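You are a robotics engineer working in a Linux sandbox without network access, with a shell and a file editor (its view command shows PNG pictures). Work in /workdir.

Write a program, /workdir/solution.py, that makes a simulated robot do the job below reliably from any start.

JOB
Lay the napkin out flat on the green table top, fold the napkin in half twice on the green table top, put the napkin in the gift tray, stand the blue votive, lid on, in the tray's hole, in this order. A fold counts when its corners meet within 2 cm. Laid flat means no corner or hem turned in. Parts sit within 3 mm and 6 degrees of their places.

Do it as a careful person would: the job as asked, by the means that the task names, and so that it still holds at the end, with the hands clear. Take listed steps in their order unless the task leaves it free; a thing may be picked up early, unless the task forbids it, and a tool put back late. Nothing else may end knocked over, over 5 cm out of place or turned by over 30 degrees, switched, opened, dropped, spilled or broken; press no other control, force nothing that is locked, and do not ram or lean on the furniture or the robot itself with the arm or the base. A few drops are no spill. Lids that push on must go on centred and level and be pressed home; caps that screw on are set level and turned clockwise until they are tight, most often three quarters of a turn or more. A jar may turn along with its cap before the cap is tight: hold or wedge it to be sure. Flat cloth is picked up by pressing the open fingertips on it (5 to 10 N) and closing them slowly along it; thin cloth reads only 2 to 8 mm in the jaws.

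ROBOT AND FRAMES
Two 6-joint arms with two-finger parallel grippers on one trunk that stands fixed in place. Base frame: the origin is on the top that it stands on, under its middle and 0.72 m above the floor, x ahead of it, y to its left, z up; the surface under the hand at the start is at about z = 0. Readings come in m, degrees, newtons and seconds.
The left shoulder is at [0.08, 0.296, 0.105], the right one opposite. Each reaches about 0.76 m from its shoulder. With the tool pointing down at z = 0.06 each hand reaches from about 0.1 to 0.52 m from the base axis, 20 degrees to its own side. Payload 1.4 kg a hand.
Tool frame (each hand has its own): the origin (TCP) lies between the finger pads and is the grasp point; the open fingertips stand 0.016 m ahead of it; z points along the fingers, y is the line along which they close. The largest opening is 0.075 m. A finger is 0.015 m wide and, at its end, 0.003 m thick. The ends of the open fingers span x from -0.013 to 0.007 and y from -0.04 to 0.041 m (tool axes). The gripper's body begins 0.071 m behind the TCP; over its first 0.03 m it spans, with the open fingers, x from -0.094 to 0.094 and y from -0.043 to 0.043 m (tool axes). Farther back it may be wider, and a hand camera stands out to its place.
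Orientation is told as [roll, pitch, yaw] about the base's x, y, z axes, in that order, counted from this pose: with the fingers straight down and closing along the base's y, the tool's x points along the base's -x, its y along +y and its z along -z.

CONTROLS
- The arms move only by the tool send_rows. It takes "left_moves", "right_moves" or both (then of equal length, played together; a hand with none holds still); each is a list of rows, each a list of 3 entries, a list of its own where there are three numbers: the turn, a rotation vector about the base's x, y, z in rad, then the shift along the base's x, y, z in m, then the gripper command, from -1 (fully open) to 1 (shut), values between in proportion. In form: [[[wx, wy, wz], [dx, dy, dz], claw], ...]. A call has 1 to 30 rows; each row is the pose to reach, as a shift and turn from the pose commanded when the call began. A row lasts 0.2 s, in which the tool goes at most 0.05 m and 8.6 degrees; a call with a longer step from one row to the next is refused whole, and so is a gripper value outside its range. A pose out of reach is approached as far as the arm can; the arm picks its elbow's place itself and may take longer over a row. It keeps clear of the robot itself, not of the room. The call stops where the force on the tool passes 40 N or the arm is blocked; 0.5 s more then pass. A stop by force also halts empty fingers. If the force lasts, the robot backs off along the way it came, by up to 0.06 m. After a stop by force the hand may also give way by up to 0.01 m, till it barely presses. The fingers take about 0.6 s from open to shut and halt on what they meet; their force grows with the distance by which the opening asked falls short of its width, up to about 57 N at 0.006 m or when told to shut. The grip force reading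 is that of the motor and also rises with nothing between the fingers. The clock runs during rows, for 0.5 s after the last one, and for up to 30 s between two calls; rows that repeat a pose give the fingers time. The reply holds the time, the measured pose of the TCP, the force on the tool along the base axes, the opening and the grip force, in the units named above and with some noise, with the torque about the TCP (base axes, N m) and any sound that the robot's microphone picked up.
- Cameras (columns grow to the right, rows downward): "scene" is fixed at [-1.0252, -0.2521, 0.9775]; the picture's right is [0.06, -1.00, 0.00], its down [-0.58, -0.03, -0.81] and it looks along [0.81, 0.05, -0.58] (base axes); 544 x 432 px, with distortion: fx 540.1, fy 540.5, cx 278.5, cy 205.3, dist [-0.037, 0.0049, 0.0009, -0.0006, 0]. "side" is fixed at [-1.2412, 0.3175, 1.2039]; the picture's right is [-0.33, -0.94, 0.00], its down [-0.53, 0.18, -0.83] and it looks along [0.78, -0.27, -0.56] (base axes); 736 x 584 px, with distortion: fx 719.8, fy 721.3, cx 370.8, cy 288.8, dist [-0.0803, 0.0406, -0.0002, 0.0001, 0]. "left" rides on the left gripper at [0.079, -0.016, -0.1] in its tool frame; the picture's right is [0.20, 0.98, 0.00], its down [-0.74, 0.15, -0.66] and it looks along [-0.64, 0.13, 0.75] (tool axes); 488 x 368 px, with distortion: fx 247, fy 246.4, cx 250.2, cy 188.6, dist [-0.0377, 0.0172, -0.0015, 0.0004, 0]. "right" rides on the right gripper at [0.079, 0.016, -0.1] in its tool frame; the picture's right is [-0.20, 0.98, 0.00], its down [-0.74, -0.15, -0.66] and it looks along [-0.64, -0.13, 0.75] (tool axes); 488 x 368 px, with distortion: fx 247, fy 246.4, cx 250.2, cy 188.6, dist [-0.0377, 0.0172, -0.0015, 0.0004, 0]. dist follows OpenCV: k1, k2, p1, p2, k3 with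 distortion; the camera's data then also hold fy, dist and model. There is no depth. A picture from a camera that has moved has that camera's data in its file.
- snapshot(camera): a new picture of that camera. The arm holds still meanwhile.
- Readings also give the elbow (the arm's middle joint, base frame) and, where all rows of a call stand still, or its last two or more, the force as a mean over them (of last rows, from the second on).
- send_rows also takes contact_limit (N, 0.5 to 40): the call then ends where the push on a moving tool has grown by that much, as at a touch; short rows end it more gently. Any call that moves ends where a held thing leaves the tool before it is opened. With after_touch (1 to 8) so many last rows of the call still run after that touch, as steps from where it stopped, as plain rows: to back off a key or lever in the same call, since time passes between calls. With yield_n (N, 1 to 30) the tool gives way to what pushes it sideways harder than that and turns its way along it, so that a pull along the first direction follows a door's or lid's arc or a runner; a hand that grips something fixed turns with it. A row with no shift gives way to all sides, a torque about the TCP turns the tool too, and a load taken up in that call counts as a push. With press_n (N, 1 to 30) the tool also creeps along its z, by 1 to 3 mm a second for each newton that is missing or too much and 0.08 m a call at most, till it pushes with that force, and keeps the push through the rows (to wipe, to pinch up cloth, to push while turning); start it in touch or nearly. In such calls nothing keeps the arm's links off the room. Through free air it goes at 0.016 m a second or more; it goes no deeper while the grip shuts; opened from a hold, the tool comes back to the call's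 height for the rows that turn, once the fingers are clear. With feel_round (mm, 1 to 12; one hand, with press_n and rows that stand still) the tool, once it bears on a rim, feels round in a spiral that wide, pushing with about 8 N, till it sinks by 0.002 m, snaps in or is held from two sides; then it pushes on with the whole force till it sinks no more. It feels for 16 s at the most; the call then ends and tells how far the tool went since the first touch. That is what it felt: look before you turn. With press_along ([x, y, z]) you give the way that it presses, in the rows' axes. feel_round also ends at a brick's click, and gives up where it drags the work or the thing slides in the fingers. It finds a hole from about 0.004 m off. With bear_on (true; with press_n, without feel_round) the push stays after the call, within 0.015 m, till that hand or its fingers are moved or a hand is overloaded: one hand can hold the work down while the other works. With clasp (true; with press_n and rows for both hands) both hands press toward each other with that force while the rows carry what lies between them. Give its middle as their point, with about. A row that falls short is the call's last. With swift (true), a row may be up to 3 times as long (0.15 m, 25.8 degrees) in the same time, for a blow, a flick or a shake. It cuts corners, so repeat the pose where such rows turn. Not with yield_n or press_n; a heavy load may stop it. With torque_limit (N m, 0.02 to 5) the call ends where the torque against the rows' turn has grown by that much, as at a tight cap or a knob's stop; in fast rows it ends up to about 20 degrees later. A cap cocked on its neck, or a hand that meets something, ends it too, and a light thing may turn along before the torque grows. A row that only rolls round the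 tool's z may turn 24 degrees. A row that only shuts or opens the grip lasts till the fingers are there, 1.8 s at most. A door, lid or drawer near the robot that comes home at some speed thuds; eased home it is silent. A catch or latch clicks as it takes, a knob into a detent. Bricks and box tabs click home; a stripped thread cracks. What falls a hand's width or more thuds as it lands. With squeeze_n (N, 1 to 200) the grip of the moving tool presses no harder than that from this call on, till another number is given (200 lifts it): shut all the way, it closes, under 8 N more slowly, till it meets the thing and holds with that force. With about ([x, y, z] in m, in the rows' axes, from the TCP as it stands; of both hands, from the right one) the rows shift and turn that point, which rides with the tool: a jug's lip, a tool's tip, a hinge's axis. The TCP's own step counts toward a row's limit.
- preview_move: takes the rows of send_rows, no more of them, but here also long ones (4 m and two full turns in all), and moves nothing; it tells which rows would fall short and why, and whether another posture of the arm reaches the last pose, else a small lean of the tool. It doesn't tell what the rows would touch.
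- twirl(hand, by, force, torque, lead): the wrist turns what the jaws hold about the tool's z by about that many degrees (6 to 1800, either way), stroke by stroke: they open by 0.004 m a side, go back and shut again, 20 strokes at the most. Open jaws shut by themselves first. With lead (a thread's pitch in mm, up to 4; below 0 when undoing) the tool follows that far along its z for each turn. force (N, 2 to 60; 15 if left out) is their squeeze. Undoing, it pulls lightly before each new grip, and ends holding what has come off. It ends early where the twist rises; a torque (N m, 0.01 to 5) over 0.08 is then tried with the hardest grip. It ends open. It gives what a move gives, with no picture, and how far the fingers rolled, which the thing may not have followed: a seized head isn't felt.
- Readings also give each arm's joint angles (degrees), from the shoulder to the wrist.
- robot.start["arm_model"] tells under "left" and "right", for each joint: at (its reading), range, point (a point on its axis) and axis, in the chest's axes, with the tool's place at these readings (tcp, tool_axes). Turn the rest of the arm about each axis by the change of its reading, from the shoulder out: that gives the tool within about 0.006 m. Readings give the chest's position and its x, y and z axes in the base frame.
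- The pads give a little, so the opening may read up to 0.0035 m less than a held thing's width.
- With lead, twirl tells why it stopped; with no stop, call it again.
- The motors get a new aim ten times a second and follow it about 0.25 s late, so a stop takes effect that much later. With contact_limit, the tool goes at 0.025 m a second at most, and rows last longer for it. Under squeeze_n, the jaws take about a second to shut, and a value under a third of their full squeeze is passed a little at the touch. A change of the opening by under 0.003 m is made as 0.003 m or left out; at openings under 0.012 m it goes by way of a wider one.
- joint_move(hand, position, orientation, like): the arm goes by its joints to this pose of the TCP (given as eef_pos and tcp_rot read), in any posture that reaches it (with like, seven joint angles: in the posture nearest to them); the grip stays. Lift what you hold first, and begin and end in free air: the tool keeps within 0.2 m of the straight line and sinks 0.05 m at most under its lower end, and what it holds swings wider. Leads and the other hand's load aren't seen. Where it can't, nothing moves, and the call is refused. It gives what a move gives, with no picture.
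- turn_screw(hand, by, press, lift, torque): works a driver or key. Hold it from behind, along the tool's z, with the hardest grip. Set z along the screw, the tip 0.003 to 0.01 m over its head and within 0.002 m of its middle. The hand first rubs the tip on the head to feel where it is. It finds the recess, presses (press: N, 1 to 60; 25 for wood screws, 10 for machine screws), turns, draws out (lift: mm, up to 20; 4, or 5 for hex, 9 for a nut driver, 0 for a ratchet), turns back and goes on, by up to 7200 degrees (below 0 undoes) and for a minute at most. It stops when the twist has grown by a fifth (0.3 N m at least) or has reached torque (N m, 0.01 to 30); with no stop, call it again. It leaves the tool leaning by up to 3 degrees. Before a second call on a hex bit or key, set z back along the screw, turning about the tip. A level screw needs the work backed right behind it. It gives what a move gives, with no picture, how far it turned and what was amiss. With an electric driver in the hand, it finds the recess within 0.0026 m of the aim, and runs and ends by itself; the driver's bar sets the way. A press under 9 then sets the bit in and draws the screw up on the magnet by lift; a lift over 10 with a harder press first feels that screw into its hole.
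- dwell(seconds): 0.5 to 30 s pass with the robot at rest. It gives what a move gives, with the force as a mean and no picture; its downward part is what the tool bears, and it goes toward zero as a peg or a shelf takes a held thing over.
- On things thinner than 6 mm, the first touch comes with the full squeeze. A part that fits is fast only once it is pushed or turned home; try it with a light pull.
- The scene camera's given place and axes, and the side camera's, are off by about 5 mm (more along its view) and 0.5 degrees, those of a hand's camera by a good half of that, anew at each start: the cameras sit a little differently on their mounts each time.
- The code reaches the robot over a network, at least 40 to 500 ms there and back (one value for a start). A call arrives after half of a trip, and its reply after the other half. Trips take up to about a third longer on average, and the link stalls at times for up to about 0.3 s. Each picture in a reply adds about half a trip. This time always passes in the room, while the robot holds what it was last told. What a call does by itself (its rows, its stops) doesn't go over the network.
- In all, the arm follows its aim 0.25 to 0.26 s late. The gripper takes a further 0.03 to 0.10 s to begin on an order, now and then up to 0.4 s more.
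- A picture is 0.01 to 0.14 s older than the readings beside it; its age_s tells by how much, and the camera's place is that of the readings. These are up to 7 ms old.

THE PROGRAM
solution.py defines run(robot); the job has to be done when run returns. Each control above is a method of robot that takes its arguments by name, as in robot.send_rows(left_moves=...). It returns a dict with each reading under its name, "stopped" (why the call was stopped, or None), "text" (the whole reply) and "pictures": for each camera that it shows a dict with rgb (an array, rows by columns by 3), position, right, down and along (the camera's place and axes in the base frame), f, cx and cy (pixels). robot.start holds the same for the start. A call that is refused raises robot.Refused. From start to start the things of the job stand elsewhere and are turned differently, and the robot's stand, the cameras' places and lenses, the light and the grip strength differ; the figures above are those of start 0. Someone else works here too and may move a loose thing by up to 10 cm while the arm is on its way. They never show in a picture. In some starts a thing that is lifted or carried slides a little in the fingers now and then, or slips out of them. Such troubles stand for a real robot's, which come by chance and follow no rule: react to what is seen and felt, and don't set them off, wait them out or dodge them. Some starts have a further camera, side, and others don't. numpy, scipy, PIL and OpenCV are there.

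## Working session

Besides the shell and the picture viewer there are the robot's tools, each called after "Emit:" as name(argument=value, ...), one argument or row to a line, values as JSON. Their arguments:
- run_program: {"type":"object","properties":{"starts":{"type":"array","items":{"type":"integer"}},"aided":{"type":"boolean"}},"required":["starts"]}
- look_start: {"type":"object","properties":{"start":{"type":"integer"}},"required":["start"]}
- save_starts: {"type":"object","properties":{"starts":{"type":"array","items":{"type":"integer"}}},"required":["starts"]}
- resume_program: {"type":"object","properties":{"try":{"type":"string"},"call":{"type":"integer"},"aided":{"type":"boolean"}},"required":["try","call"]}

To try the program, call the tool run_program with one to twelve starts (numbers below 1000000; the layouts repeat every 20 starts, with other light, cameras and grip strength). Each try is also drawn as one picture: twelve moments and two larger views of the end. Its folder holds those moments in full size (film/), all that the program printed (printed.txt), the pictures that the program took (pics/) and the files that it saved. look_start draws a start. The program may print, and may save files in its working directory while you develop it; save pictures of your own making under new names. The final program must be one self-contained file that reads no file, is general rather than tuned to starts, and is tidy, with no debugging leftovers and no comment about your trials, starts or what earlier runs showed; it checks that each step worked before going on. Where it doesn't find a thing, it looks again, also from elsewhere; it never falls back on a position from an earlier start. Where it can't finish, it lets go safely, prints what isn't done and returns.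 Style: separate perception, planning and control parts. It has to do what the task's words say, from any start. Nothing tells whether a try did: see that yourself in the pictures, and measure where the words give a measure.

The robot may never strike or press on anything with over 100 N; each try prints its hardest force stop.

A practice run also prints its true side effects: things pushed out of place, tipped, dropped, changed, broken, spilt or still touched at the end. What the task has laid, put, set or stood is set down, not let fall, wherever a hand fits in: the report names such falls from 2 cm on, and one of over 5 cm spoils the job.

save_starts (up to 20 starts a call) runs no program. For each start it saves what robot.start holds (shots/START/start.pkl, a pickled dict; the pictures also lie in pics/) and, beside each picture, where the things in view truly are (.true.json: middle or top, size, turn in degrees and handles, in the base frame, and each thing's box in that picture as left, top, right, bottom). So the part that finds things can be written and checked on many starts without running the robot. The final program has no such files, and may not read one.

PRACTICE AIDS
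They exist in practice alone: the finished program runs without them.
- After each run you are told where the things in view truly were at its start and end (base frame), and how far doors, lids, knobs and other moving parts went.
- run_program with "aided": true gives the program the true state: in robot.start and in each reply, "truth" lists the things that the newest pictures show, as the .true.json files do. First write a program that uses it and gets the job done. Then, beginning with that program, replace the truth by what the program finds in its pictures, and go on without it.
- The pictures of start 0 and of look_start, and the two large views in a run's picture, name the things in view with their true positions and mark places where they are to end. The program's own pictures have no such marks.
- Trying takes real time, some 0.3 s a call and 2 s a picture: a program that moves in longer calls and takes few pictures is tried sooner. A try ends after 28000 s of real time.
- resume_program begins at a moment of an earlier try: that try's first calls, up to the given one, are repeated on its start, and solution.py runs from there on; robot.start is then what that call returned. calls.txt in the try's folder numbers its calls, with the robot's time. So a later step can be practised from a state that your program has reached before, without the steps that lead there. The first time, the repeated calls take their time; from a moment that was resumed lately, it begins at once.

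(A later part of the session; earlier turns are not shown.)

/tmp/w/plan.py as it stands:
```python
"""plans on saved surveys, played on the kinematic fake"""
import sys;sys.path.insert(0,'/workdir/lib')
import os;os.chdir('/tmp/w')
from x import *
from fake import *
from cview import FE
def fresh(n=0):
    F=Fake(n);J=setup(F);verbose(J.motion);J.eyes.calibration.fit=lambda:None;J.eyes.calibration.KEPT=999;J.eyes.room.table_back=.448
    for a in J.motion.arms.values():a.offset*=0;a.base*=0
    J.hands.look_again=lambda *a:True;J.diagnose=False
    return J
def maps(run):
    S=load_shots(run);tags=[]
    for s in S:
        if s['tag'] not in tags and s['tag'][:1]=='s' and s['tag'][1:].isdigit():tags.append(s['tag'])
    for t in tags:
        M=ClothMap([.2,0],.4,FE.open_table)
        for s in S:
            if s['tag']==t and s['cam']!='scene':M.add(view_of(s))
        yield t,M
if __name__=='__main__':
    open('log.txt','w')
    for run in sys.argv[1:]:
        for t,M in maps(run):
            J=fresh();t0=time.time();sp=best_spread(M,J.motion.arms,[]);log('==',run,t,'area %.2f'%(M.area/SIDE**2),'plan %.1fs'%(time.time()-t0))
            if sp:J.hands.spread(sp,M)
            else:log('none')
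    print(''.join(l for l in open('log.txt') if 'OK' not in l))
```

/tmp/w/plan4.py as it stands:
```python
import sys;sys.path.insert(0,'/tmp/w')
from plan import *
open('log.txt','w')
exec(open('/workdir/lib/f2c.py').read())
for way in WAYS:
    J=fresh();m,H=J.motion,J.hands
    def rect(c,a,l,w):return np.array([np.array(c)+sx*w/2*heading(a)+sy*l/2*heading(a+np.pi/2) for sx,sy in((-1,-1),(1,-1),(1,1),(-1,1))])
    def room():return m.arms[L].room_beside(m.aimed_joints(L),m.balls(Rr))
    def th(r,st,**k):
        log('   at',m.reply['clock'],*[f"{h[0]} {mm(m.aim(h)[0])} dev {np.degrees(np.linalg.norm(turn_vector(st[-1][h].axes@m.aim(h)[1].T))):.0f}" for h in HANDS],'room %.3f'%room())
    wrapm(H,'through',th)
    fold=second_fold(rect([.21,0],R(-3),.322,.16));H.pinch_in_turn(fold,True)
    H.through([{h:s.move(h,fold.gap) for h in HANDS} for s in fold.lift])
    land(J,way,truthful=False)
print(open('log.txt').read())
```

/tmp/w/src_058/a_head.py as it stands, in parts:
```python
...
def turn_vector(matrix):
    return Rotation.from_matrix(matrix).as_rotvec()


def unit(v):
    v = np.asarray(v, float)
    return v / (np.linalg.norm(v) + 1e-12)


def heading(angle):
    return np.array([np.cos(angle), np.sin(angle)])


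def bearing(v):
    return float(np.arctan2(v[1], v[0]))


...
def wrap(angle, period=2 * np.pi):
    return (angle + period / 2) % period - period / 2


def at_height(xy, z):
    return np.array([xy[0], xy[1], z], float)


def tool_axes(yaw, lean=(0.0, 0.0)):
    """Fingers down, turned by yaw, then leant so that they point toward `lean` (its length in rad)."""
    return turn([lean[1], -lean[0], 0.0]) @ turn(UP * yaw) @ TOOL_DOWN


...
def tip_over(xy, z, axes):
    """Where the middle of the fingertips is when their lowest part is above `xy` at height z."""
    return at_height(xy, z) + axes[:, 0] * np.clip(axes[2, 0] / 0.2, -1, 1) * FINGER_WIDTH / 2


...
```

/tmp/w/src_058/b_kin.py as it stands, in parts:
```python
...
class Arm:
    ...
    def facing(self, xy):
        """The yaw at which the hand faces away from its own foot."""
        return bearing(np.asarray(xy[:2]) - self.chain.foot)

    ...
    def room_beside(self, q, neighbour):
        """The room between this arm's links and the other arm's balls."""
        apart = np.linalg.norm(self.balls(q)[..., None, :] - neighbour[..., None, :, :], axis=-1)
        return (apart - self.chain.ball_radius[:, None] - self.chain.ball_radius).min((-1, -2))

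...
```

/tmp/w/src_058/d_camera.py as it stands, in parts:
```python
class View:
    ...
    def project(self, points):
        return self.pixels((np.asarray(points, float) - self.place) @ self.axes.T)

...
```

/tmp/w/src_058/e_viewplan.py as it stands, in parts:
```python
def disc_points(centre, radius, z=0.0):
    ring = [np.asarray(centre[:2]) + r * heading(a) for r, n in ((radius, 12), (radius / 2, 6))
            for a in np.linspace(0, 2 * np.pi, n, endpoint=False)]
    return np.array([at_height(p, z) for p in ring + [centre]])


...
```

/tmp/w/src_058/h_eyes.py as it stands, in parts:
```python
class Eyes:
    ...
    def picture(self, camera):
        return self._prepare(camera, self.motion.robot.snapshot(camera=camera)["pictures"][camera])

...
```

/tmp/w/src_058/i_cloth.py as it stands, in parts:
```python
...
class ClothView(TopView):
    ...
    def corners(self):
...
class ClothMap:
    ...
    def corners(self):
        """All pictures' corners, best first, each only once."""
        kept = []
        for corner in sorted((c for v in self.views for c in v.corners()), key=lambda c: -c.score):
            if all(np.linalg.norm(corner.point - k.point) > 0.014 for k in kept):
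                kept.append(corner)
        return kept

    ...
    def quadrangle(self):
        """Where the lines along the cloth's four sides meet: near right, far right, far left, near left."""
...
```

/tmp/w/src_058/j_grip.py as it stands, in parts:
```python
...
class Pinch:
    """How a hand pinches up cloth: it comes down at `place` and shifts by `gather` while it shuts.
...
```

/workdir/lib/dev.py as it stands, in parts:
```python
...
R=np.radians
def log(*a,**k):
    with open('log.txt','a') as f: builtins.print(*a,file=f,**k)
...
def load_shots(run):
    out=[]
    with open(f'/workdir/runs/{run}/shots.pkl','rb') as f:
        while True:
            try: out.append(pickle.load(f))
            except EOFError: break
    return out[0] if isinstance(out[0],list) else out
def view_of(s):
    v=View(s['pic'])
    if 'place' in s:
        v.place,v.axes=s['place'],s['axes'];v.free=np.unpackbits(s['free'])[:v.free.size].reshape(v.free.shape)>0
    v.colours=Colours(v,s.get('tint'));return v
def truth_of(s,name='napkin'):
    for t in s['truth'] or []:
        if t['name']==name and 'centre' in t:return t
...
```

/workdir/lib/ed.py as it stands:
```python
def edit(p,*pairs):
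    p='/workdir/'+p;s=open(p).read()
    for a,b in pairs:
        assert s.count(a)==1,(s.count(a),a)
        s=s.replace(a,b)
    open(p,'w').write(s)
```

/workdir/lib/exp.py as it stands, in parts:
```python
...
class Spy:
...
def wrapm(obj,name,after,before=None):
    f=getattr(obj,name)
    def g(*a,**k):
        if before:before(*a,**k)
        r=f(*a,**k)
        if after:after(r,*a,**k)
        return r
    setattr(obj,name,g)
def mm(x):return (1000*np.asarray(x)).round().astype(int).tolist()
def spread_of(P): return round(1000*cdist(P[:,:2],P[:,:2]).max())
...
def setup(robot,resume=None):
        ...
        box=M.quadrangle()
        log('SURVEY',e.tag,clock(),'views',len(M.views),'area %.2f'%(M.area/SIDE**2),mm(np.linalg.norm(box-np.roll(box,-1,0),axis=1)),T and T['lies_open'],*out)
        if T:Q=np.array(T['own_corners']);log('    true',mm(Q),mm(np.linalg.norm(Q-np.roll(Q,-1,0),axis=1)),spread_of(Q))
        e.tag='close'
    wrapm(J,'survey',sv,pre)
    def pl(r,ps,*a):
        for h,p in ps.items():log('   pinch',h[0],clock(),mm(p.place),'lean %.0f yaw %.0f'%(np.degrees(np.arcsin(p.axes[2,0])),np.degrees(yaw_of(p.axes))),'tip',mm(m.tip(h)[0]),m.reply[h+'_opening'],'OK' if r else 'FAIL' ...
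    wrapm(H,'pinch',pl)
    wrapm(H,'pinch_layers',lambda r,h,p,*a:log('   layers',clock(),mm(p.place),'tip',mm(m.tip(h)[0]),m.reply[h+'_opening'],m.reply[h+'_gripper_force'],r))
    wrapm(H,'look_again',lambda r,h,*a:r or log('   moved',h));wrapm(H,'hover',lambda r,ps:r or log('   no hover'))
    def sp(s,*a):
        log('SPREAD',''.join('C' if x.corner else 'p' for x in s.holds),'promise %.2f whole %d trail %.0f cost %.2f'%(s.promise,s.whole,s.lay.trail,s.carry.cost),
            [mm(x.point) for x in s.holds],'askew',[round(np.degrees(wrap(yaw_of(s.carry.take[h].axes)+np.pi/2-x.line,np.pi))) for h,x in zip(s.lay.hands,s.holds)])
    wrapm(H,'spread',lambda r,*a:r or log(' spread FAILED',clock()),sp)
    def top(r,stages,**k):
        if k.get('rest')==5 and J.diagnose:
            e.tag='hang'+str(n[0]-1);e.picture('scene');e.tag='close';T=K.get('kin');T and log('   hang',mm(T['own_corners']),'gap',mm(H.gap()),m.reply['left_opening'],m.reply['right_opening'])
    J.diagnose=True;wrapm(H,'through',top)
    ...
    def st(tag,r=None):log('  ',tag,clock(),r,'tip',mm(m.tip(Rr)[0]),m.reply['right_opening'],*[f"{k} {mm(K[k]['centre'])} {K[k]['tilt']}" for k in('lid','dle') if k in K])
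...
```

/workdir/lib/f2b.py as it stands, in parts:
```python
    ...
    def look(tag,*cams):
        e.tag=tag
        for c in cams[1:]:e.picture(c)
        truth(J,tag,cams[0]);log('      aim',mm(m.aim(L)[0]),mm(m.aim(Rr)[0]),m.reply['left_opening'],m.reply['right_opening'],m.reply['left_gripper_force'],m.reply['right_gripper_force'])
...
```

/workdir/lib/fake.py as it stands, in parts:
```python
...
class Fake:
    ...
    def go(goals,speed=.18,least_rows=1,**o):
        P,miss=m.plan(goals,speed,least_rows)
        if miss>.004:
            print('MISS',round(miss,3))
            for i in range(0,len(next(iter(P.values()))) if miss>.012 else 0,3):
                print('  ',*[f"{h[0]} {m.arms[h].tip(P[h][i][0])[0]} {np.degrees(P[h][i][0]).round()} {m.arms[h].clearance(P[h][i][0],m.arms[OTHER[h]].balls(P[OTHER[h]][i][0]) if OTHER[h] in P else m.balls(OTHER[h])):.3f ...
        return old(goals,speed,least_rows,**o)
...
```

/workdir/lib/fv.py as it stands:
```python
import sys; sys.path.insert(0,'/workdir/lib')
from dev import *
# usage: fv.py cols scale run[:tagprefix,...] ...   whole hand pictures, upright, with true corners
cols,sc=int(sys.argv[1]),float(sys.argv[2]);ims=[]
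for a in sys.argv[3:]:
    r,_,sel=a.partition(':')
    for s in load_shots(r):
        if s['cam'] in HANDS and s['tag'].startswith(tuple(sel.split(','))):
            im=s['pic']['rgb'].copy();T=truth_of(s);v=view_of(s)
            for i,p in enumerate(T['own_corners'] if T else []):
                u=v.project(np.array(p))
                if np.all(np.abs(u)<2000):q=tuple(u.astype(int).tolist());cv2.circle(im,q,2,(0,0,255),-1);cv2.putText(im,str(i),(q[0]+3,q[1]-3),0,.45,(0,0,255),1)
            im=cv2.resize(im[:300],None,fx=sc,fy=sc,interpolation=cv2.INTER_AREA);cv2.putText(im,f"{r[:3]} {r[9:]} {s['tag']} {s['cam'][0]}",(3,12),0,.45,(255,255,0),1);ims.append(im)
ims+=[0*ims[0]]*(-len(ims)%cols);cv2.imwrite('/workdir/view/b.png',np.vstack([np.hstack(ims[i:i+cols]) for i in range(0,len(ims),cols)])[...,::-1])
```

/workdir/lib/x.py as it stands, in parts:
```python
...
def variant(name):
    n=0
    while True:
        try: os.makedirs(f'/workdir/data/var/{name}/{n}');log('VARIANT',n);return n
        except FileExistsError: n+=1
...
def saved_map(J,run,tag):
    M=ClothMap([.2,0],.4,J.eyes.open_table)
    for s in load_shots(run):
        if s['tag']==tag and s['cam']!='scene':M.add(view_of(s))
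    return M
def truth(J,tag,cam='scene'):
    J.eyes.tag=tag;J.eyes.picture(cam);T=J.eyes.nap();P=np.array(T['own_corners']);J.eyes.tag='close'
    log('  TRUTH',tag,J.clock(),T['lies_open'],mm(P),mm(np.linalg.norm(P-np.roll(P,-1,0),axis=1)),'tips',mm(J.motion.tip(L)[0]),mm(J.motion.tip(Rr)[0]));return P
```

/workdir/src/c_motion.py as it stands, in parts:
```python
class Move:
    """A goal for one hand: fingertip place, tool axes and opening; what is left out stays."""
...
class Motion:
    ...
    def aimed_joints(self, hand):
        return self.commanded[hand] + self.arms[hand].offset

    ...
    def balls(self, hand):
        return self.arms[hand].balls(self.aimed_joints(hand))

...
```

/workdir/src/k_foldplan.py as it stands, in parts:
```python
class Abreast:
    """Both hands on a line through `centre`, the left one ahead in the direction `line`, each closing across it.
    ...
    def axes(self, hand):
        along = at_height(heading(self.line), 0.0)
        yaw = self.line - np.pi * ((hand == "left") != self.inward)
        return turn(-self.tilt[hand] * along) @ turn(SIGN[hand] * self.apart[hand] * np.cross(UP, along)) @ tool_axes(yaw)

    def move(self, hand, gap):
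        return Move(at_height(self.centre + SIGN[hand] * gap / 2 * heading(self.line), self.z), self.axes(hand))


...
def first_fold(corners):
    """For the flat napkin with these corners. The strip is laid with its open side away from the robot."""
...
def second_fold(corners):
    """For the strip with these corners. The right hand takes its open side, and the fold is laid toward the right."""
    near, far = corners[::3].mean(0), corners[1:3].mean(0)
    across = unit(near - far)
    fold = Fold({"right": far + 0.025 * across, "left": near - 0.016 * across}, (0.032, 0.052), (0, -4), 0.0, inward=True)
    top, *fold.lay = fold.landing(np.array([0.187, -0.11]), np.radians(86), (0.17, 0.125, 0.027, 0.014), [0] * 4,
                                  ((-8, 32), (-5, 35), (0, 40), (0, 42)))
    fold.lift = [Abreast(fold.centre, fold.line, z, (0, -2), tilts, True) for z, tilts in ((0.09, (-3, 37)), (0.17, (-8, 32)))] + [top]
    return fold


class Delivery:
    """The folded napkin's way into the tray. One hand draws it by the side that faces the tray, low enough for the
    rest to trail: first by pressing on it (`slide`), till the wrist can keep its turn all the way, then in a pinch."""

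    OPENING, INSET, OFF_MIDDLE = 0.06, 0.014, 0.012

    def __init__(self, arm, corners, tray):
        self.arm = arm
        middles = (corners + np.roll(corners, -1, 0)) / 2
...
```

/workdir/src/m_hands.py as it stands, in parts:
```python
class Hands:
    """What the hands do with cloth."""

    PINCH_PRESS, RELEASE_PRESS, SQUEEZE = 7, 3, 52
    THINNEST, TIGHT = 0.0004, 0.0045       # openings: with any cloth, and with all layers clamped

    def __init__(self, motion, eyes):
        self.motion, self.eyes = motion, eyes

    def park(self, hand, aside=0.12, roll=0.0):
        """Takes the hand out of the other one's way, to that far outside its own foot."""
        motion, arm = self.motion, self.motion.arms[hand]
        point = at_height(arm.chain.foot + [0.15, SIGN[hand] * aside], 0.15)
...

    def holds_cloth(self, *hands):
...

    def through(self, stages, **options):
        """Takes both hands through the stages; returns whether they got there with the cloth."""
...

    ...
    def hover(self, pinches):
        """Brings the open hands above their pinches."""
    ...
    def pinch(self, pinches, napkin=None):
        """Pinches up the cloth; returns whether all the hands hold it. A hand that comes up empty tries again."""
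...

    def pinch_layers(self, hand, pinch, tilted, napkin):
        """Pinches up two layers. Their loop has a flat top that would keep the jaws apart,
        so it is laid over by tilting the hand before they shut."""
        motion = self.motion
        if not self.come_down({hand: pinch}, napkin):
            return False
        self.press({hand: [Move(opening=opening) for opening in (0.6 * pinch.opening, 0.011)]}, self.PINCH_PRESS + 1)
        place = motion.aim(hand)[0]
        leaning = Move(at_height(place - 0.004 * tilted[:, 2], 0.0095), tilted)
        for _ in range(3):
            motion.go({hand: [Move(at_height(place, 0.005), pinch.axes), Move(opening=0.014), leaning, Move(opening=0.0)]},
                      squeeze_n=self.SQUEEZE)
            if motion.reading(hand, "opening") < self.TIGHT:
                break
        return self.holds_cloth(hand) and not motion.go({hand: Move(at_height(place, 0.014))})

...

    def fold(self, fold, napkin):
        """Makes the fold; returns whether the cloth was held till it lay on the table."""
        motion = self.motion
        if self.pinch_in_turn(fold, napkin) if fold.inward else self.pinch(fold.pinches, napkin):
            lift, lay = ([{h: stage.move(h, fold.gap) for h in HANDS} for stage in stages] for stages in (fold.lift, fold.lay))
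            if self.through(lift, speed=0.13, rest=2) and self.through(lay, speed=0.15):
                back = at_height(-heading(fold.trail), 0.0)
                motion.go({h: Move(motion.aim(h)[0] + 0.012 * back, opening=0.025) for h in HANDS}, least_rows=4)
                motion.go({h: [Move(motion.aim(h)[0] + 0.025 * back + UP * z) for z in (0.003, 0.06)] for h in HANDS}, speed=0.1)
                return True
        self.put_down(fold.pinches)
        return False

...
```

View /workdir/view/b.png

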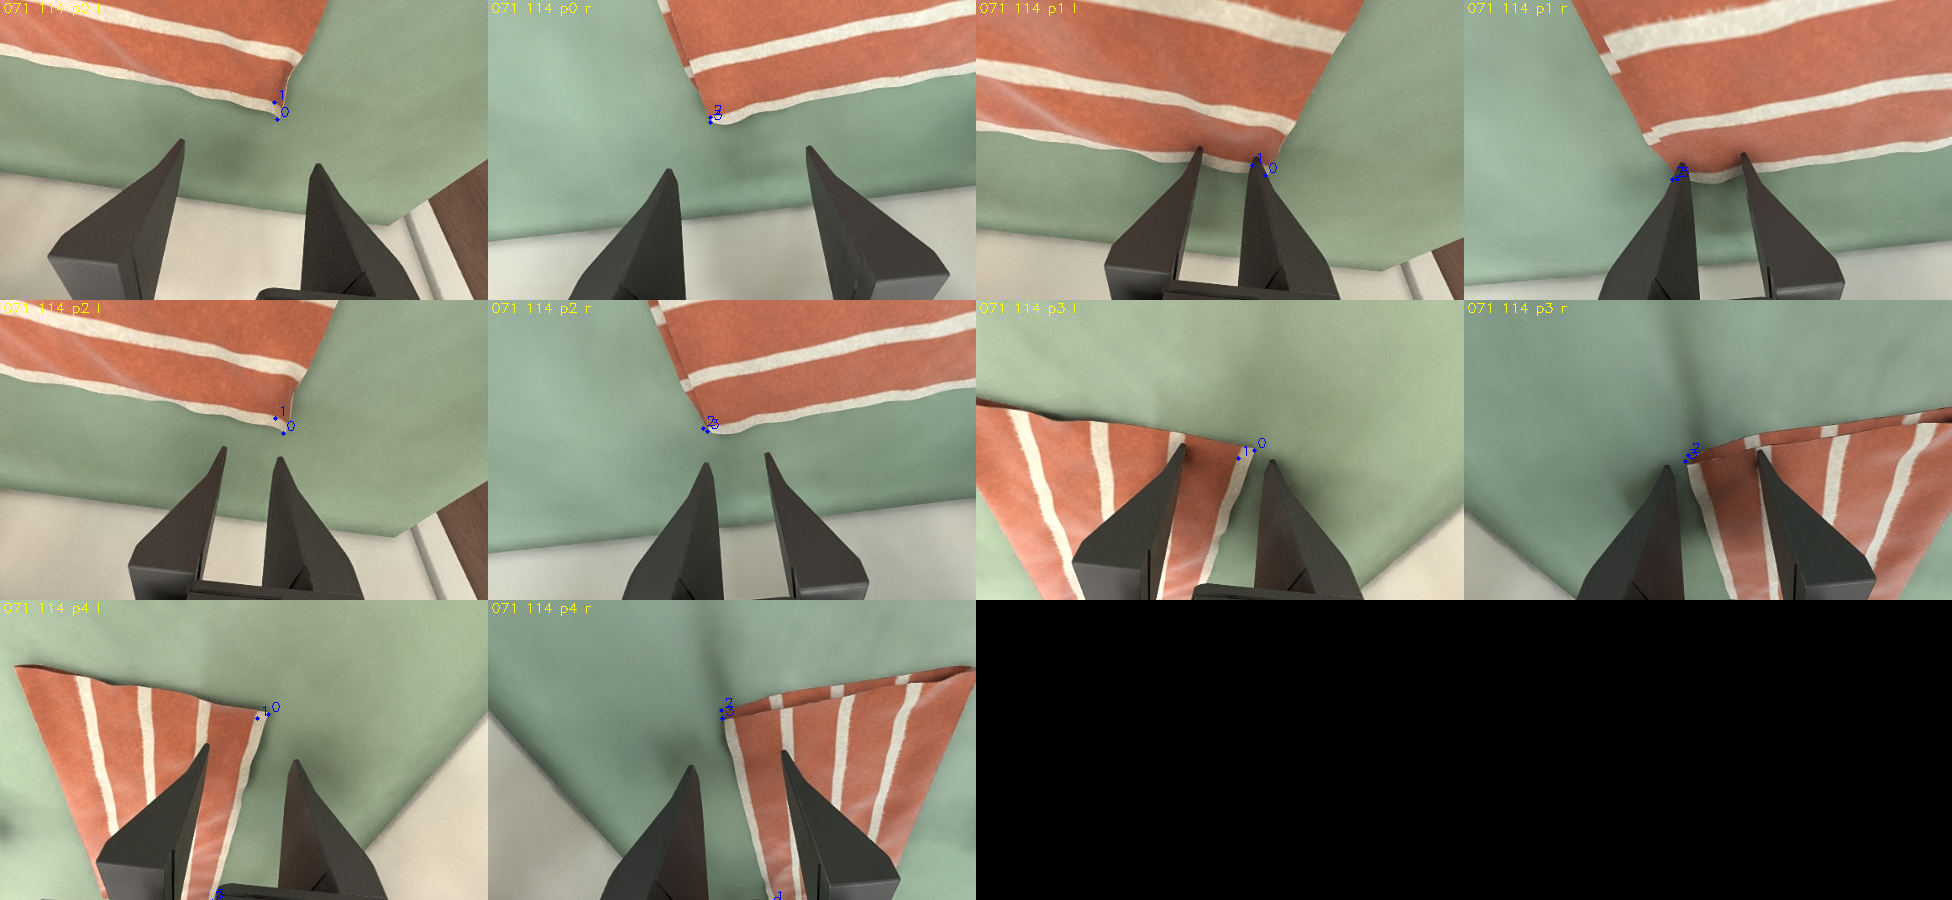

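```bash
cd /workdir
python3 - <<'E'
import sys;sys.path.insert(0,'lib')
from ed import edit
s=open('src/m_hands.py').read()
a=s.index('    def pinch_layers');b=s.index('    def fold(self')
s=s[:a]+'''    def pat(self, pats):
        """Presses raised corners flat."""
        if self.hover(pats):
            self.motion.go({h: [Move(tip_over(p.place, z, p.axes), p.axes, p.opening) for z in (0.035, -0.003, -0.003, 0.03)]
                            for h, p in pats.items()}, speed=0.1, least_rows=2)

    def pinch_in_turn(self, fold, napkin):
        """For pinches too close for two upright hands: the right hand goes first and stays tilted out of the way."""
        motion, tilted = self.motion, Abreast(fold.centre, fold.line, 0.0, -2, 42, fold.inward).axes("right")
        self.park("left", aside=-0.02, roll=-1.6)
        if not self.pinch({"right": fold.pinches["right"]}, napkin):
            return False
        place = motion.aim("right")[0]
        motion.go({"right": [Move(at_height(place, 0.007)), Move(at_height(place, 0.014), tilted)]})
        return self.holds_cloth("right") and self.pinch({"left": fold.pinches["left"]})

'''+s[b:]
open('src/m_hands.py','w').write(s)
edit('src/m_hands.py',("PINCH_PRESS, RELEASE_PRESS, SQUEEZE = 7, 3, 52","PINCH_PRESS, RELEASE_PRESS, SQUEEZE = 7.5, 3, 52"))
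edit('src/k_foldplan.py',("class Delivery:",'''def corner_pat(arm, corners, index):
    """Open fingers on a corner and on the cloth behind it, which bends a curl back."""
    inward = unit(unit(corners[index - 1] - corners[index]) + unit(corners[(index + 1) % 4] - corners[index]))
    place = corners[index] + 0.027 * inward
    yaw = arm.facing(place) + wrap(bearing(inward) + np.pi / 2 - arm.facing(place), np.pi)
    return Pinch(place, tool_axes(yaw), 0.024)


class Delivery:'''),
("for z, tilts in ((0.09, (-3, 37)), (0.17, (-8, 32)))] + [top]","for z, tilts in ((0.09, (-3, 37)),)] + [top]"),
("fold.lift = [Abreast(fold.centre, fold.line, z, (0, -2), tilts, True) for z, tilts in ((0.09, (-3, 37)),)] + [top]","fold.lift = [Abreast(fold.centre + [0.0, 0.02], fold.line, 0.09, (0, -2), (-3, 37), True), top]"))
edit('lib/exp.py',("    wrapm(H,'pinch_layers',lambda r,h,p,*a:log('   layers',clock(),mm(p.place),'tip',mm(m.tip(h)[0]),m.reply[h+'_opening'],m.reply[h+'_gripper_force'],r))\n",""))
E
cat > solution.py <<'E'
import sys; sys.path.insert(0,'/workdir/lib')
from x import *
import traceback
def run(robot):
    J=setup(robot,'068_start114');m,H,e=J.motion,J.hands,J.eyes;J.diagnose=False
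    C=lambda:np.array(J.K['kin']['own_corners'])
    n=saved_map(J,'068_start114','s0');q=n.quadrangle()
    H.pat({Rr:corner_pat(m.arms[Rr],q,1),L:corner_pat(m.arms[L],q,2)});truth(J,'p0',L);e.tag='p0';e.picture(Rr)
    wrapm(H,'pinch',lambda r,ps,*a:truth(J,'f2a',list(ps)[0]))
    wrapm(H,'through',lambda r,st,**k:k.get('rest')==2 and truth(J,'f2hang',Rr))
    ok,n=J.fold(second_fold,n);log('FOLD2',ok,spread_of(C()),mm(n.quadrangle()),J.clock())
E
cat > /tmp/w/plan2.py <<'E'
import sys;sys.path.insert(0,'/tmp/w')
from plan import *
open('log.txt','w')
J=fresh();m,H=J.motion,J.hands
def rect(c,a,l,w):return np.array([np.array(c)+sx*w/2*heading(a)+sy*l/2*heading(a+np.pi/2) for sx,sy in((-1,-1),(1,-1),(1,1),(-1,1))])
def room():return m.arms[L].room_beside(m.aimed_joints(L),m.balls(Rr))
def th(r,st,**k):
    log('   at',*[f"{h[0]} {mm(m.aim(h)[0])} dev {np.degrees(np.linalg.norm(turn_vector(st[-1][h].axes@m.aim(h)[1].T))):.0f}" for h in HANDS],'room %.3f'%room())
wrapm(H,'through',th)
wrapm(H,'pinch',lambda r,ps,*a:log('   dev',[np.degrees(turn_vector(p.axes.T@m.aim(h)[1])).round(1) for h,p in ps.items()],'room %.3f'%room()))
wrapm(H,'pat',lambda r,ps,*a:log('   pat',J.clock(),[np.degrees(turn_vector(p.axes.T@m.aim(h)[1])).round(1) for h,p in ps.items()],'room %.3f'%room()))
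for da,dx in ((0,0),(.06,.008),(-.06,-.008)):
    H.fold(first_fold(rect([.22,0],da,.32,.315)),True)
    J.eyes.look({h:disc_points([.22,SIGN[h]*.08],.1) for h in HANDS})
    q=rect([.212+dx,0],da/2,.322,.16)
    H.pat({Rr:corner_pat(m.arms[Rr],q,1),L:corner_pat(m.arms[L],q,2)})
    H.fold(second_fold(q),True)
    J.eyes.look({h:disc_points([.22,SIGN[h]*.08],.1) for h in HANDS})
print(open('log.txt').read())
E
cd /tmp/w; python3 plan2.py | grep -v "^   pinch"
```

```text
FOLD t0 #0
   dev [array([ 0.,  0., -0.]), array([-0.,  0.,  0.])] room 0.074
   at l [313, 146, 172] dev 0 r [313, -146, 172] dev 0 room 0.141
   at l [143, 146, 12] dev 0 r [143, -146, 12] dev 0 room 0.036
 fold done True t18 #7
   pat t29 #12 [array([ 3.1, -2.6, -0.7]), array([-3.1, -2.6,  0.7])] room 0.057
FOLD t29 #12
   dev [array([ 0., -0., -0.])] room 0.111
   dev [array([-0.5,  1.2,  0.8])] room 0.012
   at l [139, 64, 170] dev 0 r [259, 55, 170] dev 0 room 0.018
   at l [127, -106, 14] dev 0 r [247, -114, 14] dev 0 room 0.019
 fold done True t57 #24
FOLD t60 #27
   dev [array([ 0.,  0., -0.]), array([-0.,  0.,  0.])] room 0.075
   at l [313, 146, 172] dev 0 r [313, -146, 172] dev 0 room 0.141
   at l [143, 146, 12] dev 0 r [143, -146, 12] dev 0 room 0.036
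 fold done True t78 #34
   pat t90 #39 [array([ 5.7, -4.6, -1.3]), array([-4.1, -3.7,  0.9])] room 0.056
FOLD t90 #39
   dev [array([ 0.2, -2.4, -0.1])] room 0.108
   dev [array([-2.4,  5.6,  4. ])] room 0.012
   at l [139, 64, 170] dev 0 r [259, 55, 170] dev 0 room 0.018
   at l [127, -106, 14] dev 0 r [247, -114, 14] dev 0 room 0.019
 fold done True t118 #51
FOLD t121 #54
   dev [array([ 0.,  0., -0.]), array([-0.,  0.,  0.])] room 0.075
   at l [313, 146, 172] dev 0 r [313, -146, 172] dev 0 room 0.141
   at l [143, 146, 12] dev 0 r [143, -146, 12] dev 0 room 0.036
 fold done True t139 #61
   pat t150 #66 [array([ 0.6, -0.5, -0.1]), array([-2.1, -1.6,  0.5])] room 0.059
FOLD t150 #66
   dev [array([ 0.,  0., -0.])] room 0.109
   dev [array([ 0., -0., -0.])] room 0.014
   at l [139, 64, 170] dev 0 r [259, 55, 170] dev 0 room 0.018
   at l [127, -106, 14] dev 0 r [247, -114, 14] dev 0 room 0.019
 fold done True t178 #78
```

Emit:
resume_program(
  try="068_start114",
  call=73,
  aided=true,
)

```text
start 114: the program ran to its end; ended at 217 s after 25 calls; force stops 0; side effects: none; picture: runs/072_start114/film.png
truly, at the start (base frame, m): napkin middle [0.154, -0.04, 0.018], its own corners [[0.105, 0.036, 0.001], [0.201, 0.016, 0.006], [0.183, -0.106, 0.037], [0.167, 0.019, 0.046]], 22% lying open; green table top top [0.198, -0.32, 0.0], turned 90.0 degrees; gift tray top [0.21, -0.707, 0.005], turned 90.0 degrees; votive candle middle [0.025, -0.567, 0.027], turned -104.0 degrees; votive lid middle [0.026, -0.754, 0.015], turned -2.0 degrees; gift tray middle [0.21, -0.67, 0.014], turned -90.0 degrees; door lever middle [0.472, 0.561, 0.301], turned to -0.0 degrees (shut 0.0, open 40.0)
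truly, at the end (base frame, m): napkin middle [0.187, -0.065, 0.005], its own corners [[0.25, 0.022, 0.004], [0.239, 0.023, 0.001], [0.257, 0.011, 0.001], [0.246, -0.028, 0.001]], 26% lying open; green table top top [0.198, -0.32, 0.0], turned 90.0 degrees; gift tray top [0.21, -0.707, 0.005], turned 90.0 degrees; votive candle middle [0.025, -0.567, 0.027], turned -104.0 degrees; votive lid middle [0.026, -0.754, 0.015], turned -2.0 degrees
truly, parts that move: door lever turns from 0 (shut) to 40 (open) degrees: -0 at the start, -0 to -0 on the way, -0 at the end
```

```bash
cd /workdir; cat runs/072_start114/log.txt; python3 lib/fv.py 4 1 072_start114:p 072_start114:f2 072_start114:s
```

```text
  TRUTH p0 t169 #3 0.49 [[291, 156, 6], [287, 149, 1], [289, -154, 4], [286, -148, 7]] [9, 303, 7, 304] tips [267, 131, 30] [272, -136, 29]
FOLD t169 #4
   pinch r t182 #9 [265, -2] lean -4 yaw -3 tip [265, -1, 3] 0.0022 OK
  TRUTH f2a t182 #10 0.45 [[304, 133, 8], [297, 131, 1], [300, -135, 5], [297, -127, 4]] [10, 266, 9, 260] tips [237, 268, 153] [265, -2, 3]
   pinch l t197 #14 [151, 4] lean 0 yaw 177 tip [156, 3, 5] 0.002 OK
  TRUTH f2a t197 #15 0.44 [[293, 137, 8], [287, 135, 1], [293, -137, 5], [290, -128, 4]] [9, 272, 10, 265] tips [156, 3, 5] [267, -1, 9]
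  TRUTH f2hang t201 #17 0.08 [[268, 94, 26], [256, 79, 18], [274, 60, 24], [269, 56, 34]] [21, 27, 12, 39] tips [143, 64, 166] [253, 55, 165]
 fold done True t207 #20
   ! send_rows 216.9  ['right hand out of reach, approached as far as the arm can: row 17 (row 17: the arm would meet the other arm; short by 0.022 m and 5.0 degrees)']
SURVEY s0 t217 #25 views 3 area 0.27 [164, 162, 166, 154] 0.26 0.96O1:- 0.88O1:- 0.84O0:- 0.78W0:-
    true [[250, 22, 4], [239, 23, 1], [257, 11, 1], [246, -28, 1]] [11, 22, 41, 50] 51
FOLD2 True 51 [[109, -152], [272, -136], [255, 26], [92, 1]] t217 #25
```

View /workdir/view/b.png

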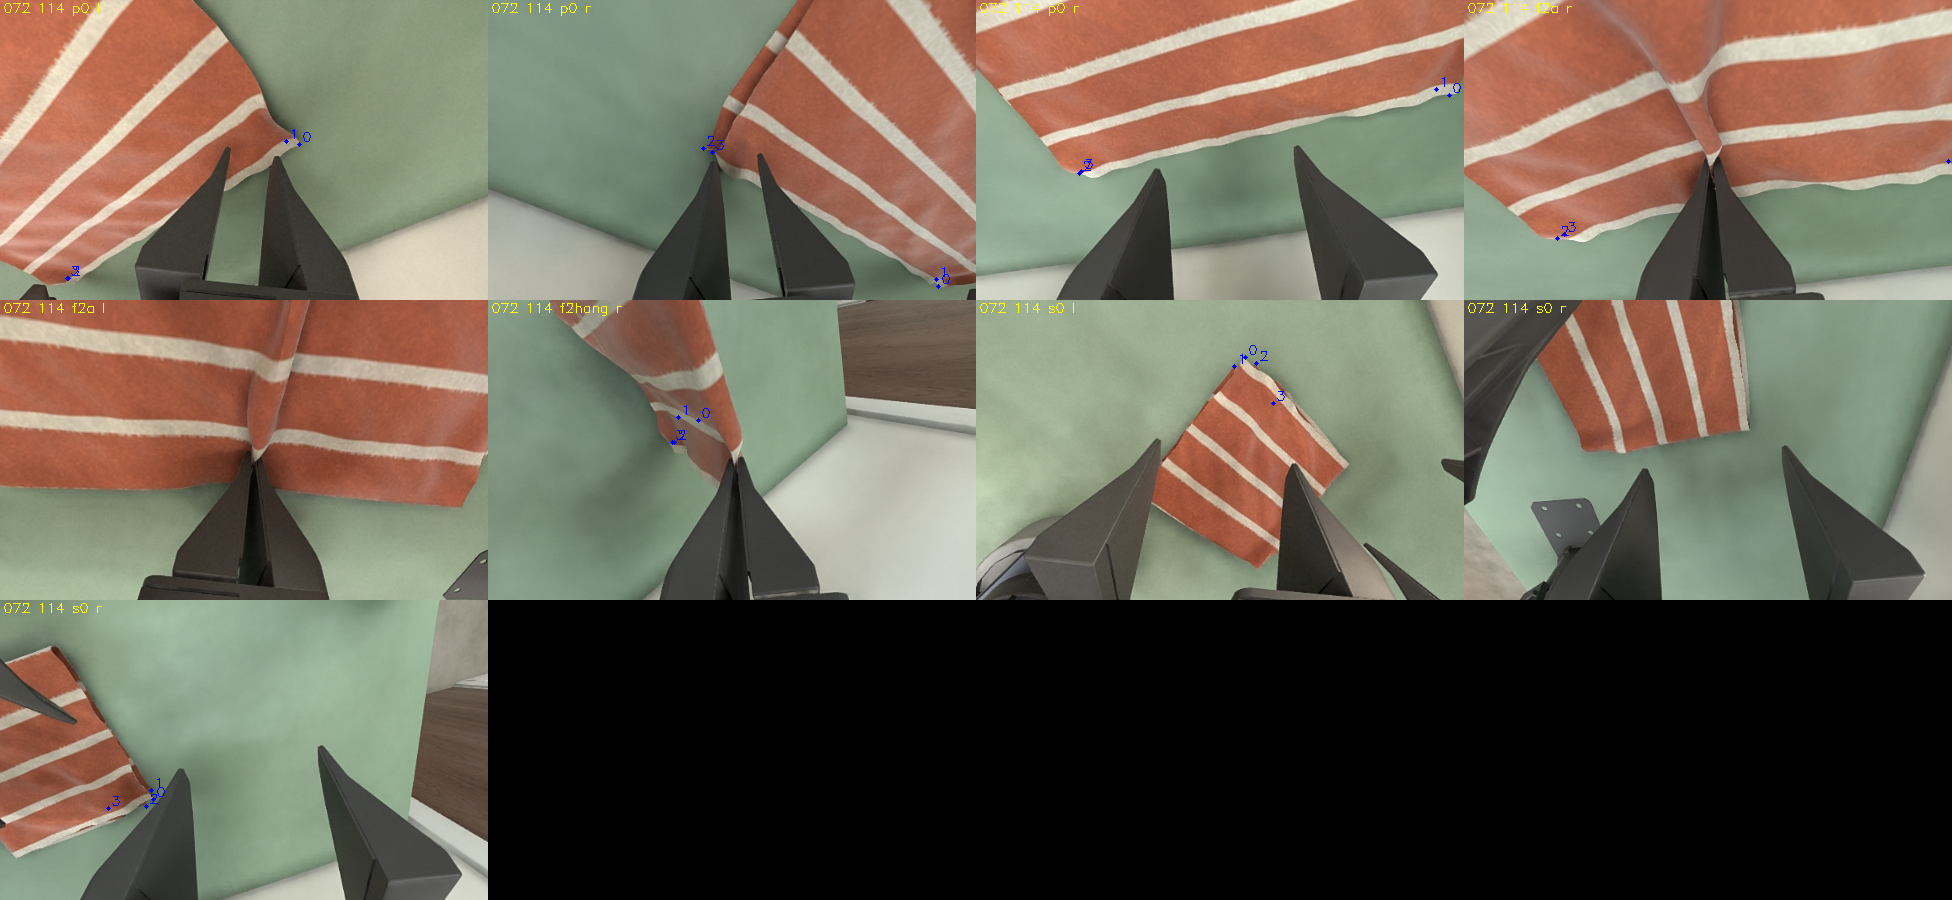

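```bash
cd /workdir
cat > solution.py <<'E'
import sys; sys.path.insert(0,'/workdir/lib')
from x import *
def run(robot):
    J=setup(robot,'068_start114');m,H,e=J.motion,J.hands,J.eyes;J.diagnose=False
    trail=R(86);end=np.array([.187,-.11])
    truth(J,'l',Rr)
    for run,z in((.159,.155),(.148,.14),(.137,.125),(.12,.11),(.1,.094),(.06,.06),(.022,.027)):
        s=Abreast(end+run*heading(trail),trail+np.pi/2,z,0,(-5,35),True)
        H.through([{h:s.move(h,.115) for h in HANDS}],speed=.15);truth(J,'l',Rr)
E
cat > lib/cv.py <<'E'
import sys; sys.path.insert(0,'/workdir/lib')
from dev import *
# usage: cv.py cols corner halfwidth run:tagprefix ...  crops round a true corner
cols,ci,w=int(sys.argv[1]),int(sys.argv[2]),int(sys.argv[3]);ims=[];n=400
for a in sys.argv[4:]:
    r,_,sel=a.partition(':')
    for s in load_shots(r):
        if s['cam'] in HANDS and s['tag'].startswith(sel):
            v=view_of(s);T=truth_of(s)
            if not T:continue
            c=v.project(np.array(T['own_corners'][ci]))
            if not(-20<c[0]<500 and -20<c[1]<390):continue
            im=cv2.resize(cv2.getRectSubPix(s['pic']['rgb'],(2*w,2*w),tuple(map(float,c))),(n,n),interpolation=cv2.INTER_CUBIC)
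            for i,p in enumerate(T['own_corners']):
                u=(v.project(np.array(p))-c+w)*n/2/w
                if np.all(np.abs(u)<2000):q=tuple(u.astype(int).tolist());cv2.circle(im,q,2,(0,0,255),-1);cv2.putText(im,str(i),(q[0]+3,q[1]-3),0,.45,(0,0,255),1)
            cv2.putText(im,f"{r[:3]} {r[9:]} {s['tag']} {s['cam'][0]}",(3,12),0,.45,(255,255,0),1);ims.append(im)
ims+=[0*ims[0]]*(-len(ims)%cols);cv2.imwrite('/workdir/view/b.png',np.vstack([np.hstack(ims[i:i+cols]) for i in range(0,len(ims),cols)])[...,::-1])
E
```

```text
(no output)
```

Emit:
resume_program(
  try="072_start114",
  call=90,
  aided=true,
)

```text
start 114: the program ran to its end; ended at 211 s after 15 calls; force stops 0; side effects: gt napkin is still touched; picture: runs/073_start114/film.png
truly, at the start (base frame, m): napkin middle [0.154, -0.04, 0.018], its own corners [[0.105, 0.036, 0.001], [0.201, 0.016, 0.006], [0.183, -0.106, 0.037], [0.167, 0.019, 0.046]], 22% lying open; green table top top [0.198, -0.32, 0.0], turned 90.0 degrees; gift tray top [0.21, -0.707, 0.005], turned 90.0 degrees; votive candle middle [0.025, -0.567, 0.027], turned -104.0 degrees; votive lid middle [0.026, -0.754, 0.015], turned -2.0 degrees; gift tray middle [0.21, -0.67, 0.014], turned -90.0 degrees; door lever middle [0.472, 0.561, 0.301], turned to -0.0 degrees (shut 0.0, open 40.0)
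truly, at the end (base frame, m): napkin middle [0.194, -0.034, 0.01], its own corners [[0.269, 0.046, 0.003], [0.257, 0.044, 0.001], [0.272, 0.031, 0.001], [0.258, -0.005, 0.001]], 23% lying open; green table top top [0.198, -0.32, 0.0], turned 90.0 degrees; gift tray top [0.21, -0.707, 0.005], turned 90.0 degrees; votive candle middle [0.025, -0.567, 0.027], turned -104.0 degrees; votive lid middle [0.026, -0.754, 0.015], turned -2.0 degrees
truly, parts that move: door lever turns from 0 (shut) to 40 (open) degrees: -0 at the start, -0 to -0 on the way, -0 at the end
```

```bash
cd /workdir; cat runs/073_start114/log.txt; python3 lib/cv.py 4 2 60 073_start114:l
```

```text
  TRUTH l t201 #1 0.08 [[268, 88, 24], [256, 73, 18], [274, 54, 25], [270, 50, 35]] [20, 27, 11, 40] tips [143, 64, 166] [253, 55, 165]
  TRUTH l t202 #3 0.07 [[267, 74, 14], [255, 63, 8], [273, 39, 13], [272, 36, 24]] [17, 30, 11, 40] tips [142, 52, 157] [253, 45, 155]
  TRUTH l t204 #5 0.08 [[268, 60, 1], [256, 55, 1], [272, 31, 1], [269, 22, 9]] [13, 29, 12, 39] tips [141, 42, 141] [251, 34, 140]
  TRUTH l t205 #7 0.1 [[268, 57, 1], [256, 53, 1], [272, 35, 1], [264, 9, 1]] [13, 24, 27, 48] tips [140, 31, 127] [251, 24, 125]
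  TRUTH l t207 #9 0.12 [[268, 57, 2], [256, 53, 1], [272, 35, 1], [259, 4, 1]] [13, 24, 34, 54] tips [139, 15, 111] [249, 6, 110]
  TRUTH l t208 #11 0.13 [[268, 56, 3], [255, 53, 1], [272, 36, 1], [259, 4, 1]] [13, 24, 35, 53] tips [138, -5, 95] [248, -15, 95]
  TRUTH l t210 #13 0.19 [[269, 53, 3], [256, 51, 1], [272, 36, 1], [259, 3, 1]] [13, 22, 35, 51] tips [135, -46, 61] [247, -54, 61]
  TRUTH l t211 #15 0.23 [[269, 46, 3], [257, 44, 1], [272, 31, 1], [258, -5, 1]] [12, 20, 39, 52] tips [132, -83, 28] [244, -91, 29]
```

View /workdir/view/b.png

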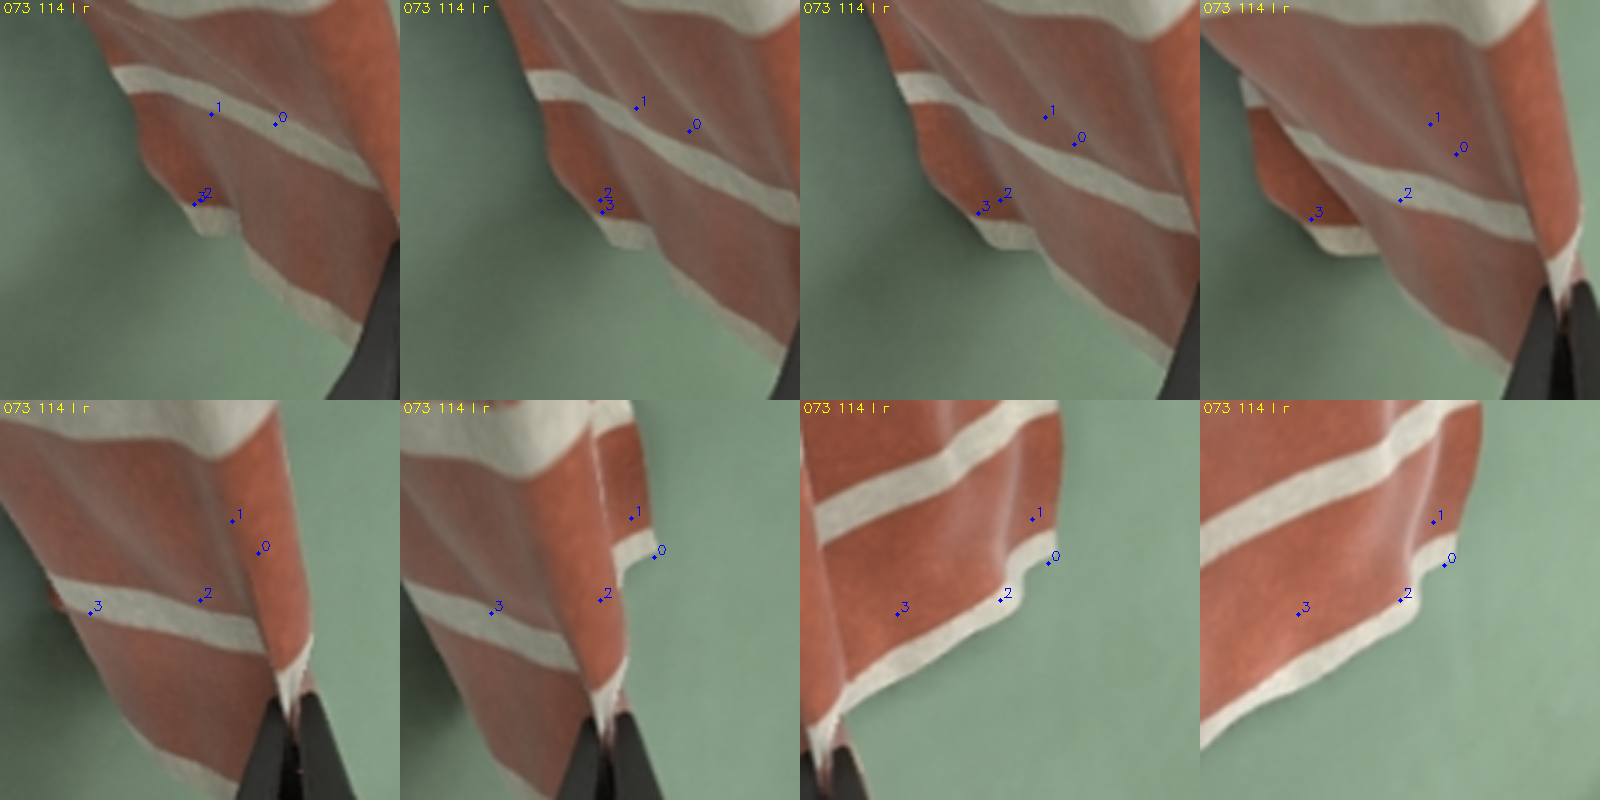

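```bash
cd /workdir
cat > lib/f2c.py <<'E'
def land(J,way,gap=.116,truthful=True,trail=R(86),end=(.187,-.11)):
    """way: list of calls, each (list of (run,z,tiltL,tiltR,speed), rest)"""
    m,H,e=J.motion,J.hands,J.eyes
    for stages,rest in way:
        st=[{h:Abreast(np.array(end)+run*heading(trail)+[.013*(z<.1 and run>.1 and a==-3),0],trail+np.pi/2,z,0,(a,b),True).move(h,gap) for h in HANDS} for run,z,a,b,v in stages]
        r=H.through(st,speed=[s[4] for s in stages],rest=rest)
        if truthful and rest:truth(J,'land',Rr)
    back=at_height(-heading(trail),0)
    m.go({h:Move(m.aim(h)[0]+.012*back,opening=.025) for h in HANDS},least_rows=4)
    m.go({h:[Move(m.aim(h)[0]+.025*back+UP*z) for z in (.003,.06)] for h in HANDS},speed=.1)
    if truthful:
        C=truth(J,'up',Rr);log('SPREAD',spread_of(C),mm(C-C.mean(0)))
LAY=([(.137,.125,-5,35,.15),(.022,.027,0,40,.15),(0,.014,0,42,.15)],0)
TOP=(.17,.175,-8,32,.15)
WAYS=[
 [([(.112,.03,-3,40,.1),(.12,.175,-8,32,.7)],3),([TOP],1),LAY],
 [([(.13,.09,-3,37,.13),TOP],1),([(.17+d,.175+z,-8,32,.6) for d,z in[(.05,.02),(-.05,0)]*3]+[TOP],5),LAY],
 [([(.112,.03,-3,40,.1),(.23,.18,-8,32,.5),(.23,.175,-8,32,.17),(.2,.11,-8,32,.4)],1),([(.022,.027,0,40,.15),(0,.014,0,42,.15)],0)],
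]
E
cat > solution.py <<'E'
import sys; sys.path.insert(0,'/workdir/lib')
from x import *
def run(robot):
    J=setup(robot,'068_start114');m,H,e=J.motion,J.hands,J.eyes;J.diagnose=False
    exec(open('/workdir/lib/f2c.py').read(),globals())
    land(J,WAYS[variant('f2e')])
E
cd /tmp/w; sed -i '/H.through(\[{h:s.move/d' plan4.py; python3 plan4.py
```

```text
   pinch r t13 #4 [265, -3] lean -4 yaw -3 tip [268, -3, 6] 0.0015 OK
   pinch l t23 #8 [146, 3] lean 0 yaw 177 tip [146, 3, 6] 0.0015 OK
   at 24.9 l [138, 14, 175] dev 0 r [253, 6, 175] dev 0 room 0.015
   at 26.2 l [141, 64, 175] dev 0 r [257, 56, 175] dev 0 room 0.015
   at 28.7 l [129, -106, 14] dev 2 r [245, -114, 14] dev 0 room 0.018
   pinch r t13 #4 [265, -3] lean -4 yaw -3 tip [268, -3, 6] 0.0015 OK
   pinch l t23 #8 [146, 3] lean 0 yaw 177 tip [146, 3, 6] 0.0015 OK
   at 25.3 l [141, 64, 175] dev 0 r [257, 56, 175] dev 0 room 0.015
   at 29.2 l [141, 64, 175] dev 0 r [257, 56, 175] dev 0 room 0.015
   at 31.7 l [129, -106, 14] dev 2 r [245, -114, 14] dev 0 room 0.018
   pinch r t13 #4 [265, -3] lean -4 yaw -3 tip [268, -3, 6] 0.0015 OK
   pinch l t23 #8 [146, 3] lean 0 yaw 177 tip [146, 3, 6] 0.0015 OK
   at 24.9 l [143, 94, 110] dev 11 r [259, 85, 110] dev 0 room 0.027
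   at 27.2 l [129, -106, 14] dev 2 r [245, -114, 14] dev 0 room 0.018
```

Emit:
resume_program(
  try="072_start114",
  call=88,
  aided=true,
)

```text
start 114: the program ran to its end; ended at 209 s after 8 calls; force stops 0; side effects: none; picture: runs/074_start114/film.png
truly, at the start (base frame, m): napkin middle [0.154, -0.04, 0.018], its own corners [[0.105, 0.036, 0.001], [0.201, 0.016, 0.006], [0.183, -0.106, 0.037], [0.167, 0.019, 0.046]], 22% lying open; green table top top [0.198, -0.32, 0.0], turned 90.0 degrees; gift tray top [0.21, -0.707, 0.005], turned 90.0 degrees; votive candle middle [0.025, -0.567, 0.027], turned -104.0 degrees; votive lid middle [0.026, -0.754, 0.015], turned -2.0 degrees; gift tray middle [0.21, -0.67, 0.014], turned -90.0 degrees; door lever middle [0.472, 0.561, 0.301], turned to -0.0 degrees (shut 0.0, open 40.0)
truly, at the end (base frame, m): napkin middle [0.186, -0.066, 0.005], its own corners [[0.251, 0.017, 0.005], [0.24, 0.016, 0.001], [0.263, 0.008, 0.001], [0.25, -0.028, 0.001]], 26% lying open; green table top top [0.198, -0.32, 0.0], turned 90.0 degrees; gift tray top [0.21, -0.707, 0.005], turned 90.0 degrees; votive candle middle [0.025, -0.567, 0.027], turned -104.0 degrees; votive lid middle [0.026, -0.754, 0.015], turned -2.0 degrees
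truly, parts that move: door lever turns from 0 (shut) to 40 (open) degrees: -0 at the start, -0 to -0 on the way, -0 at the end
```

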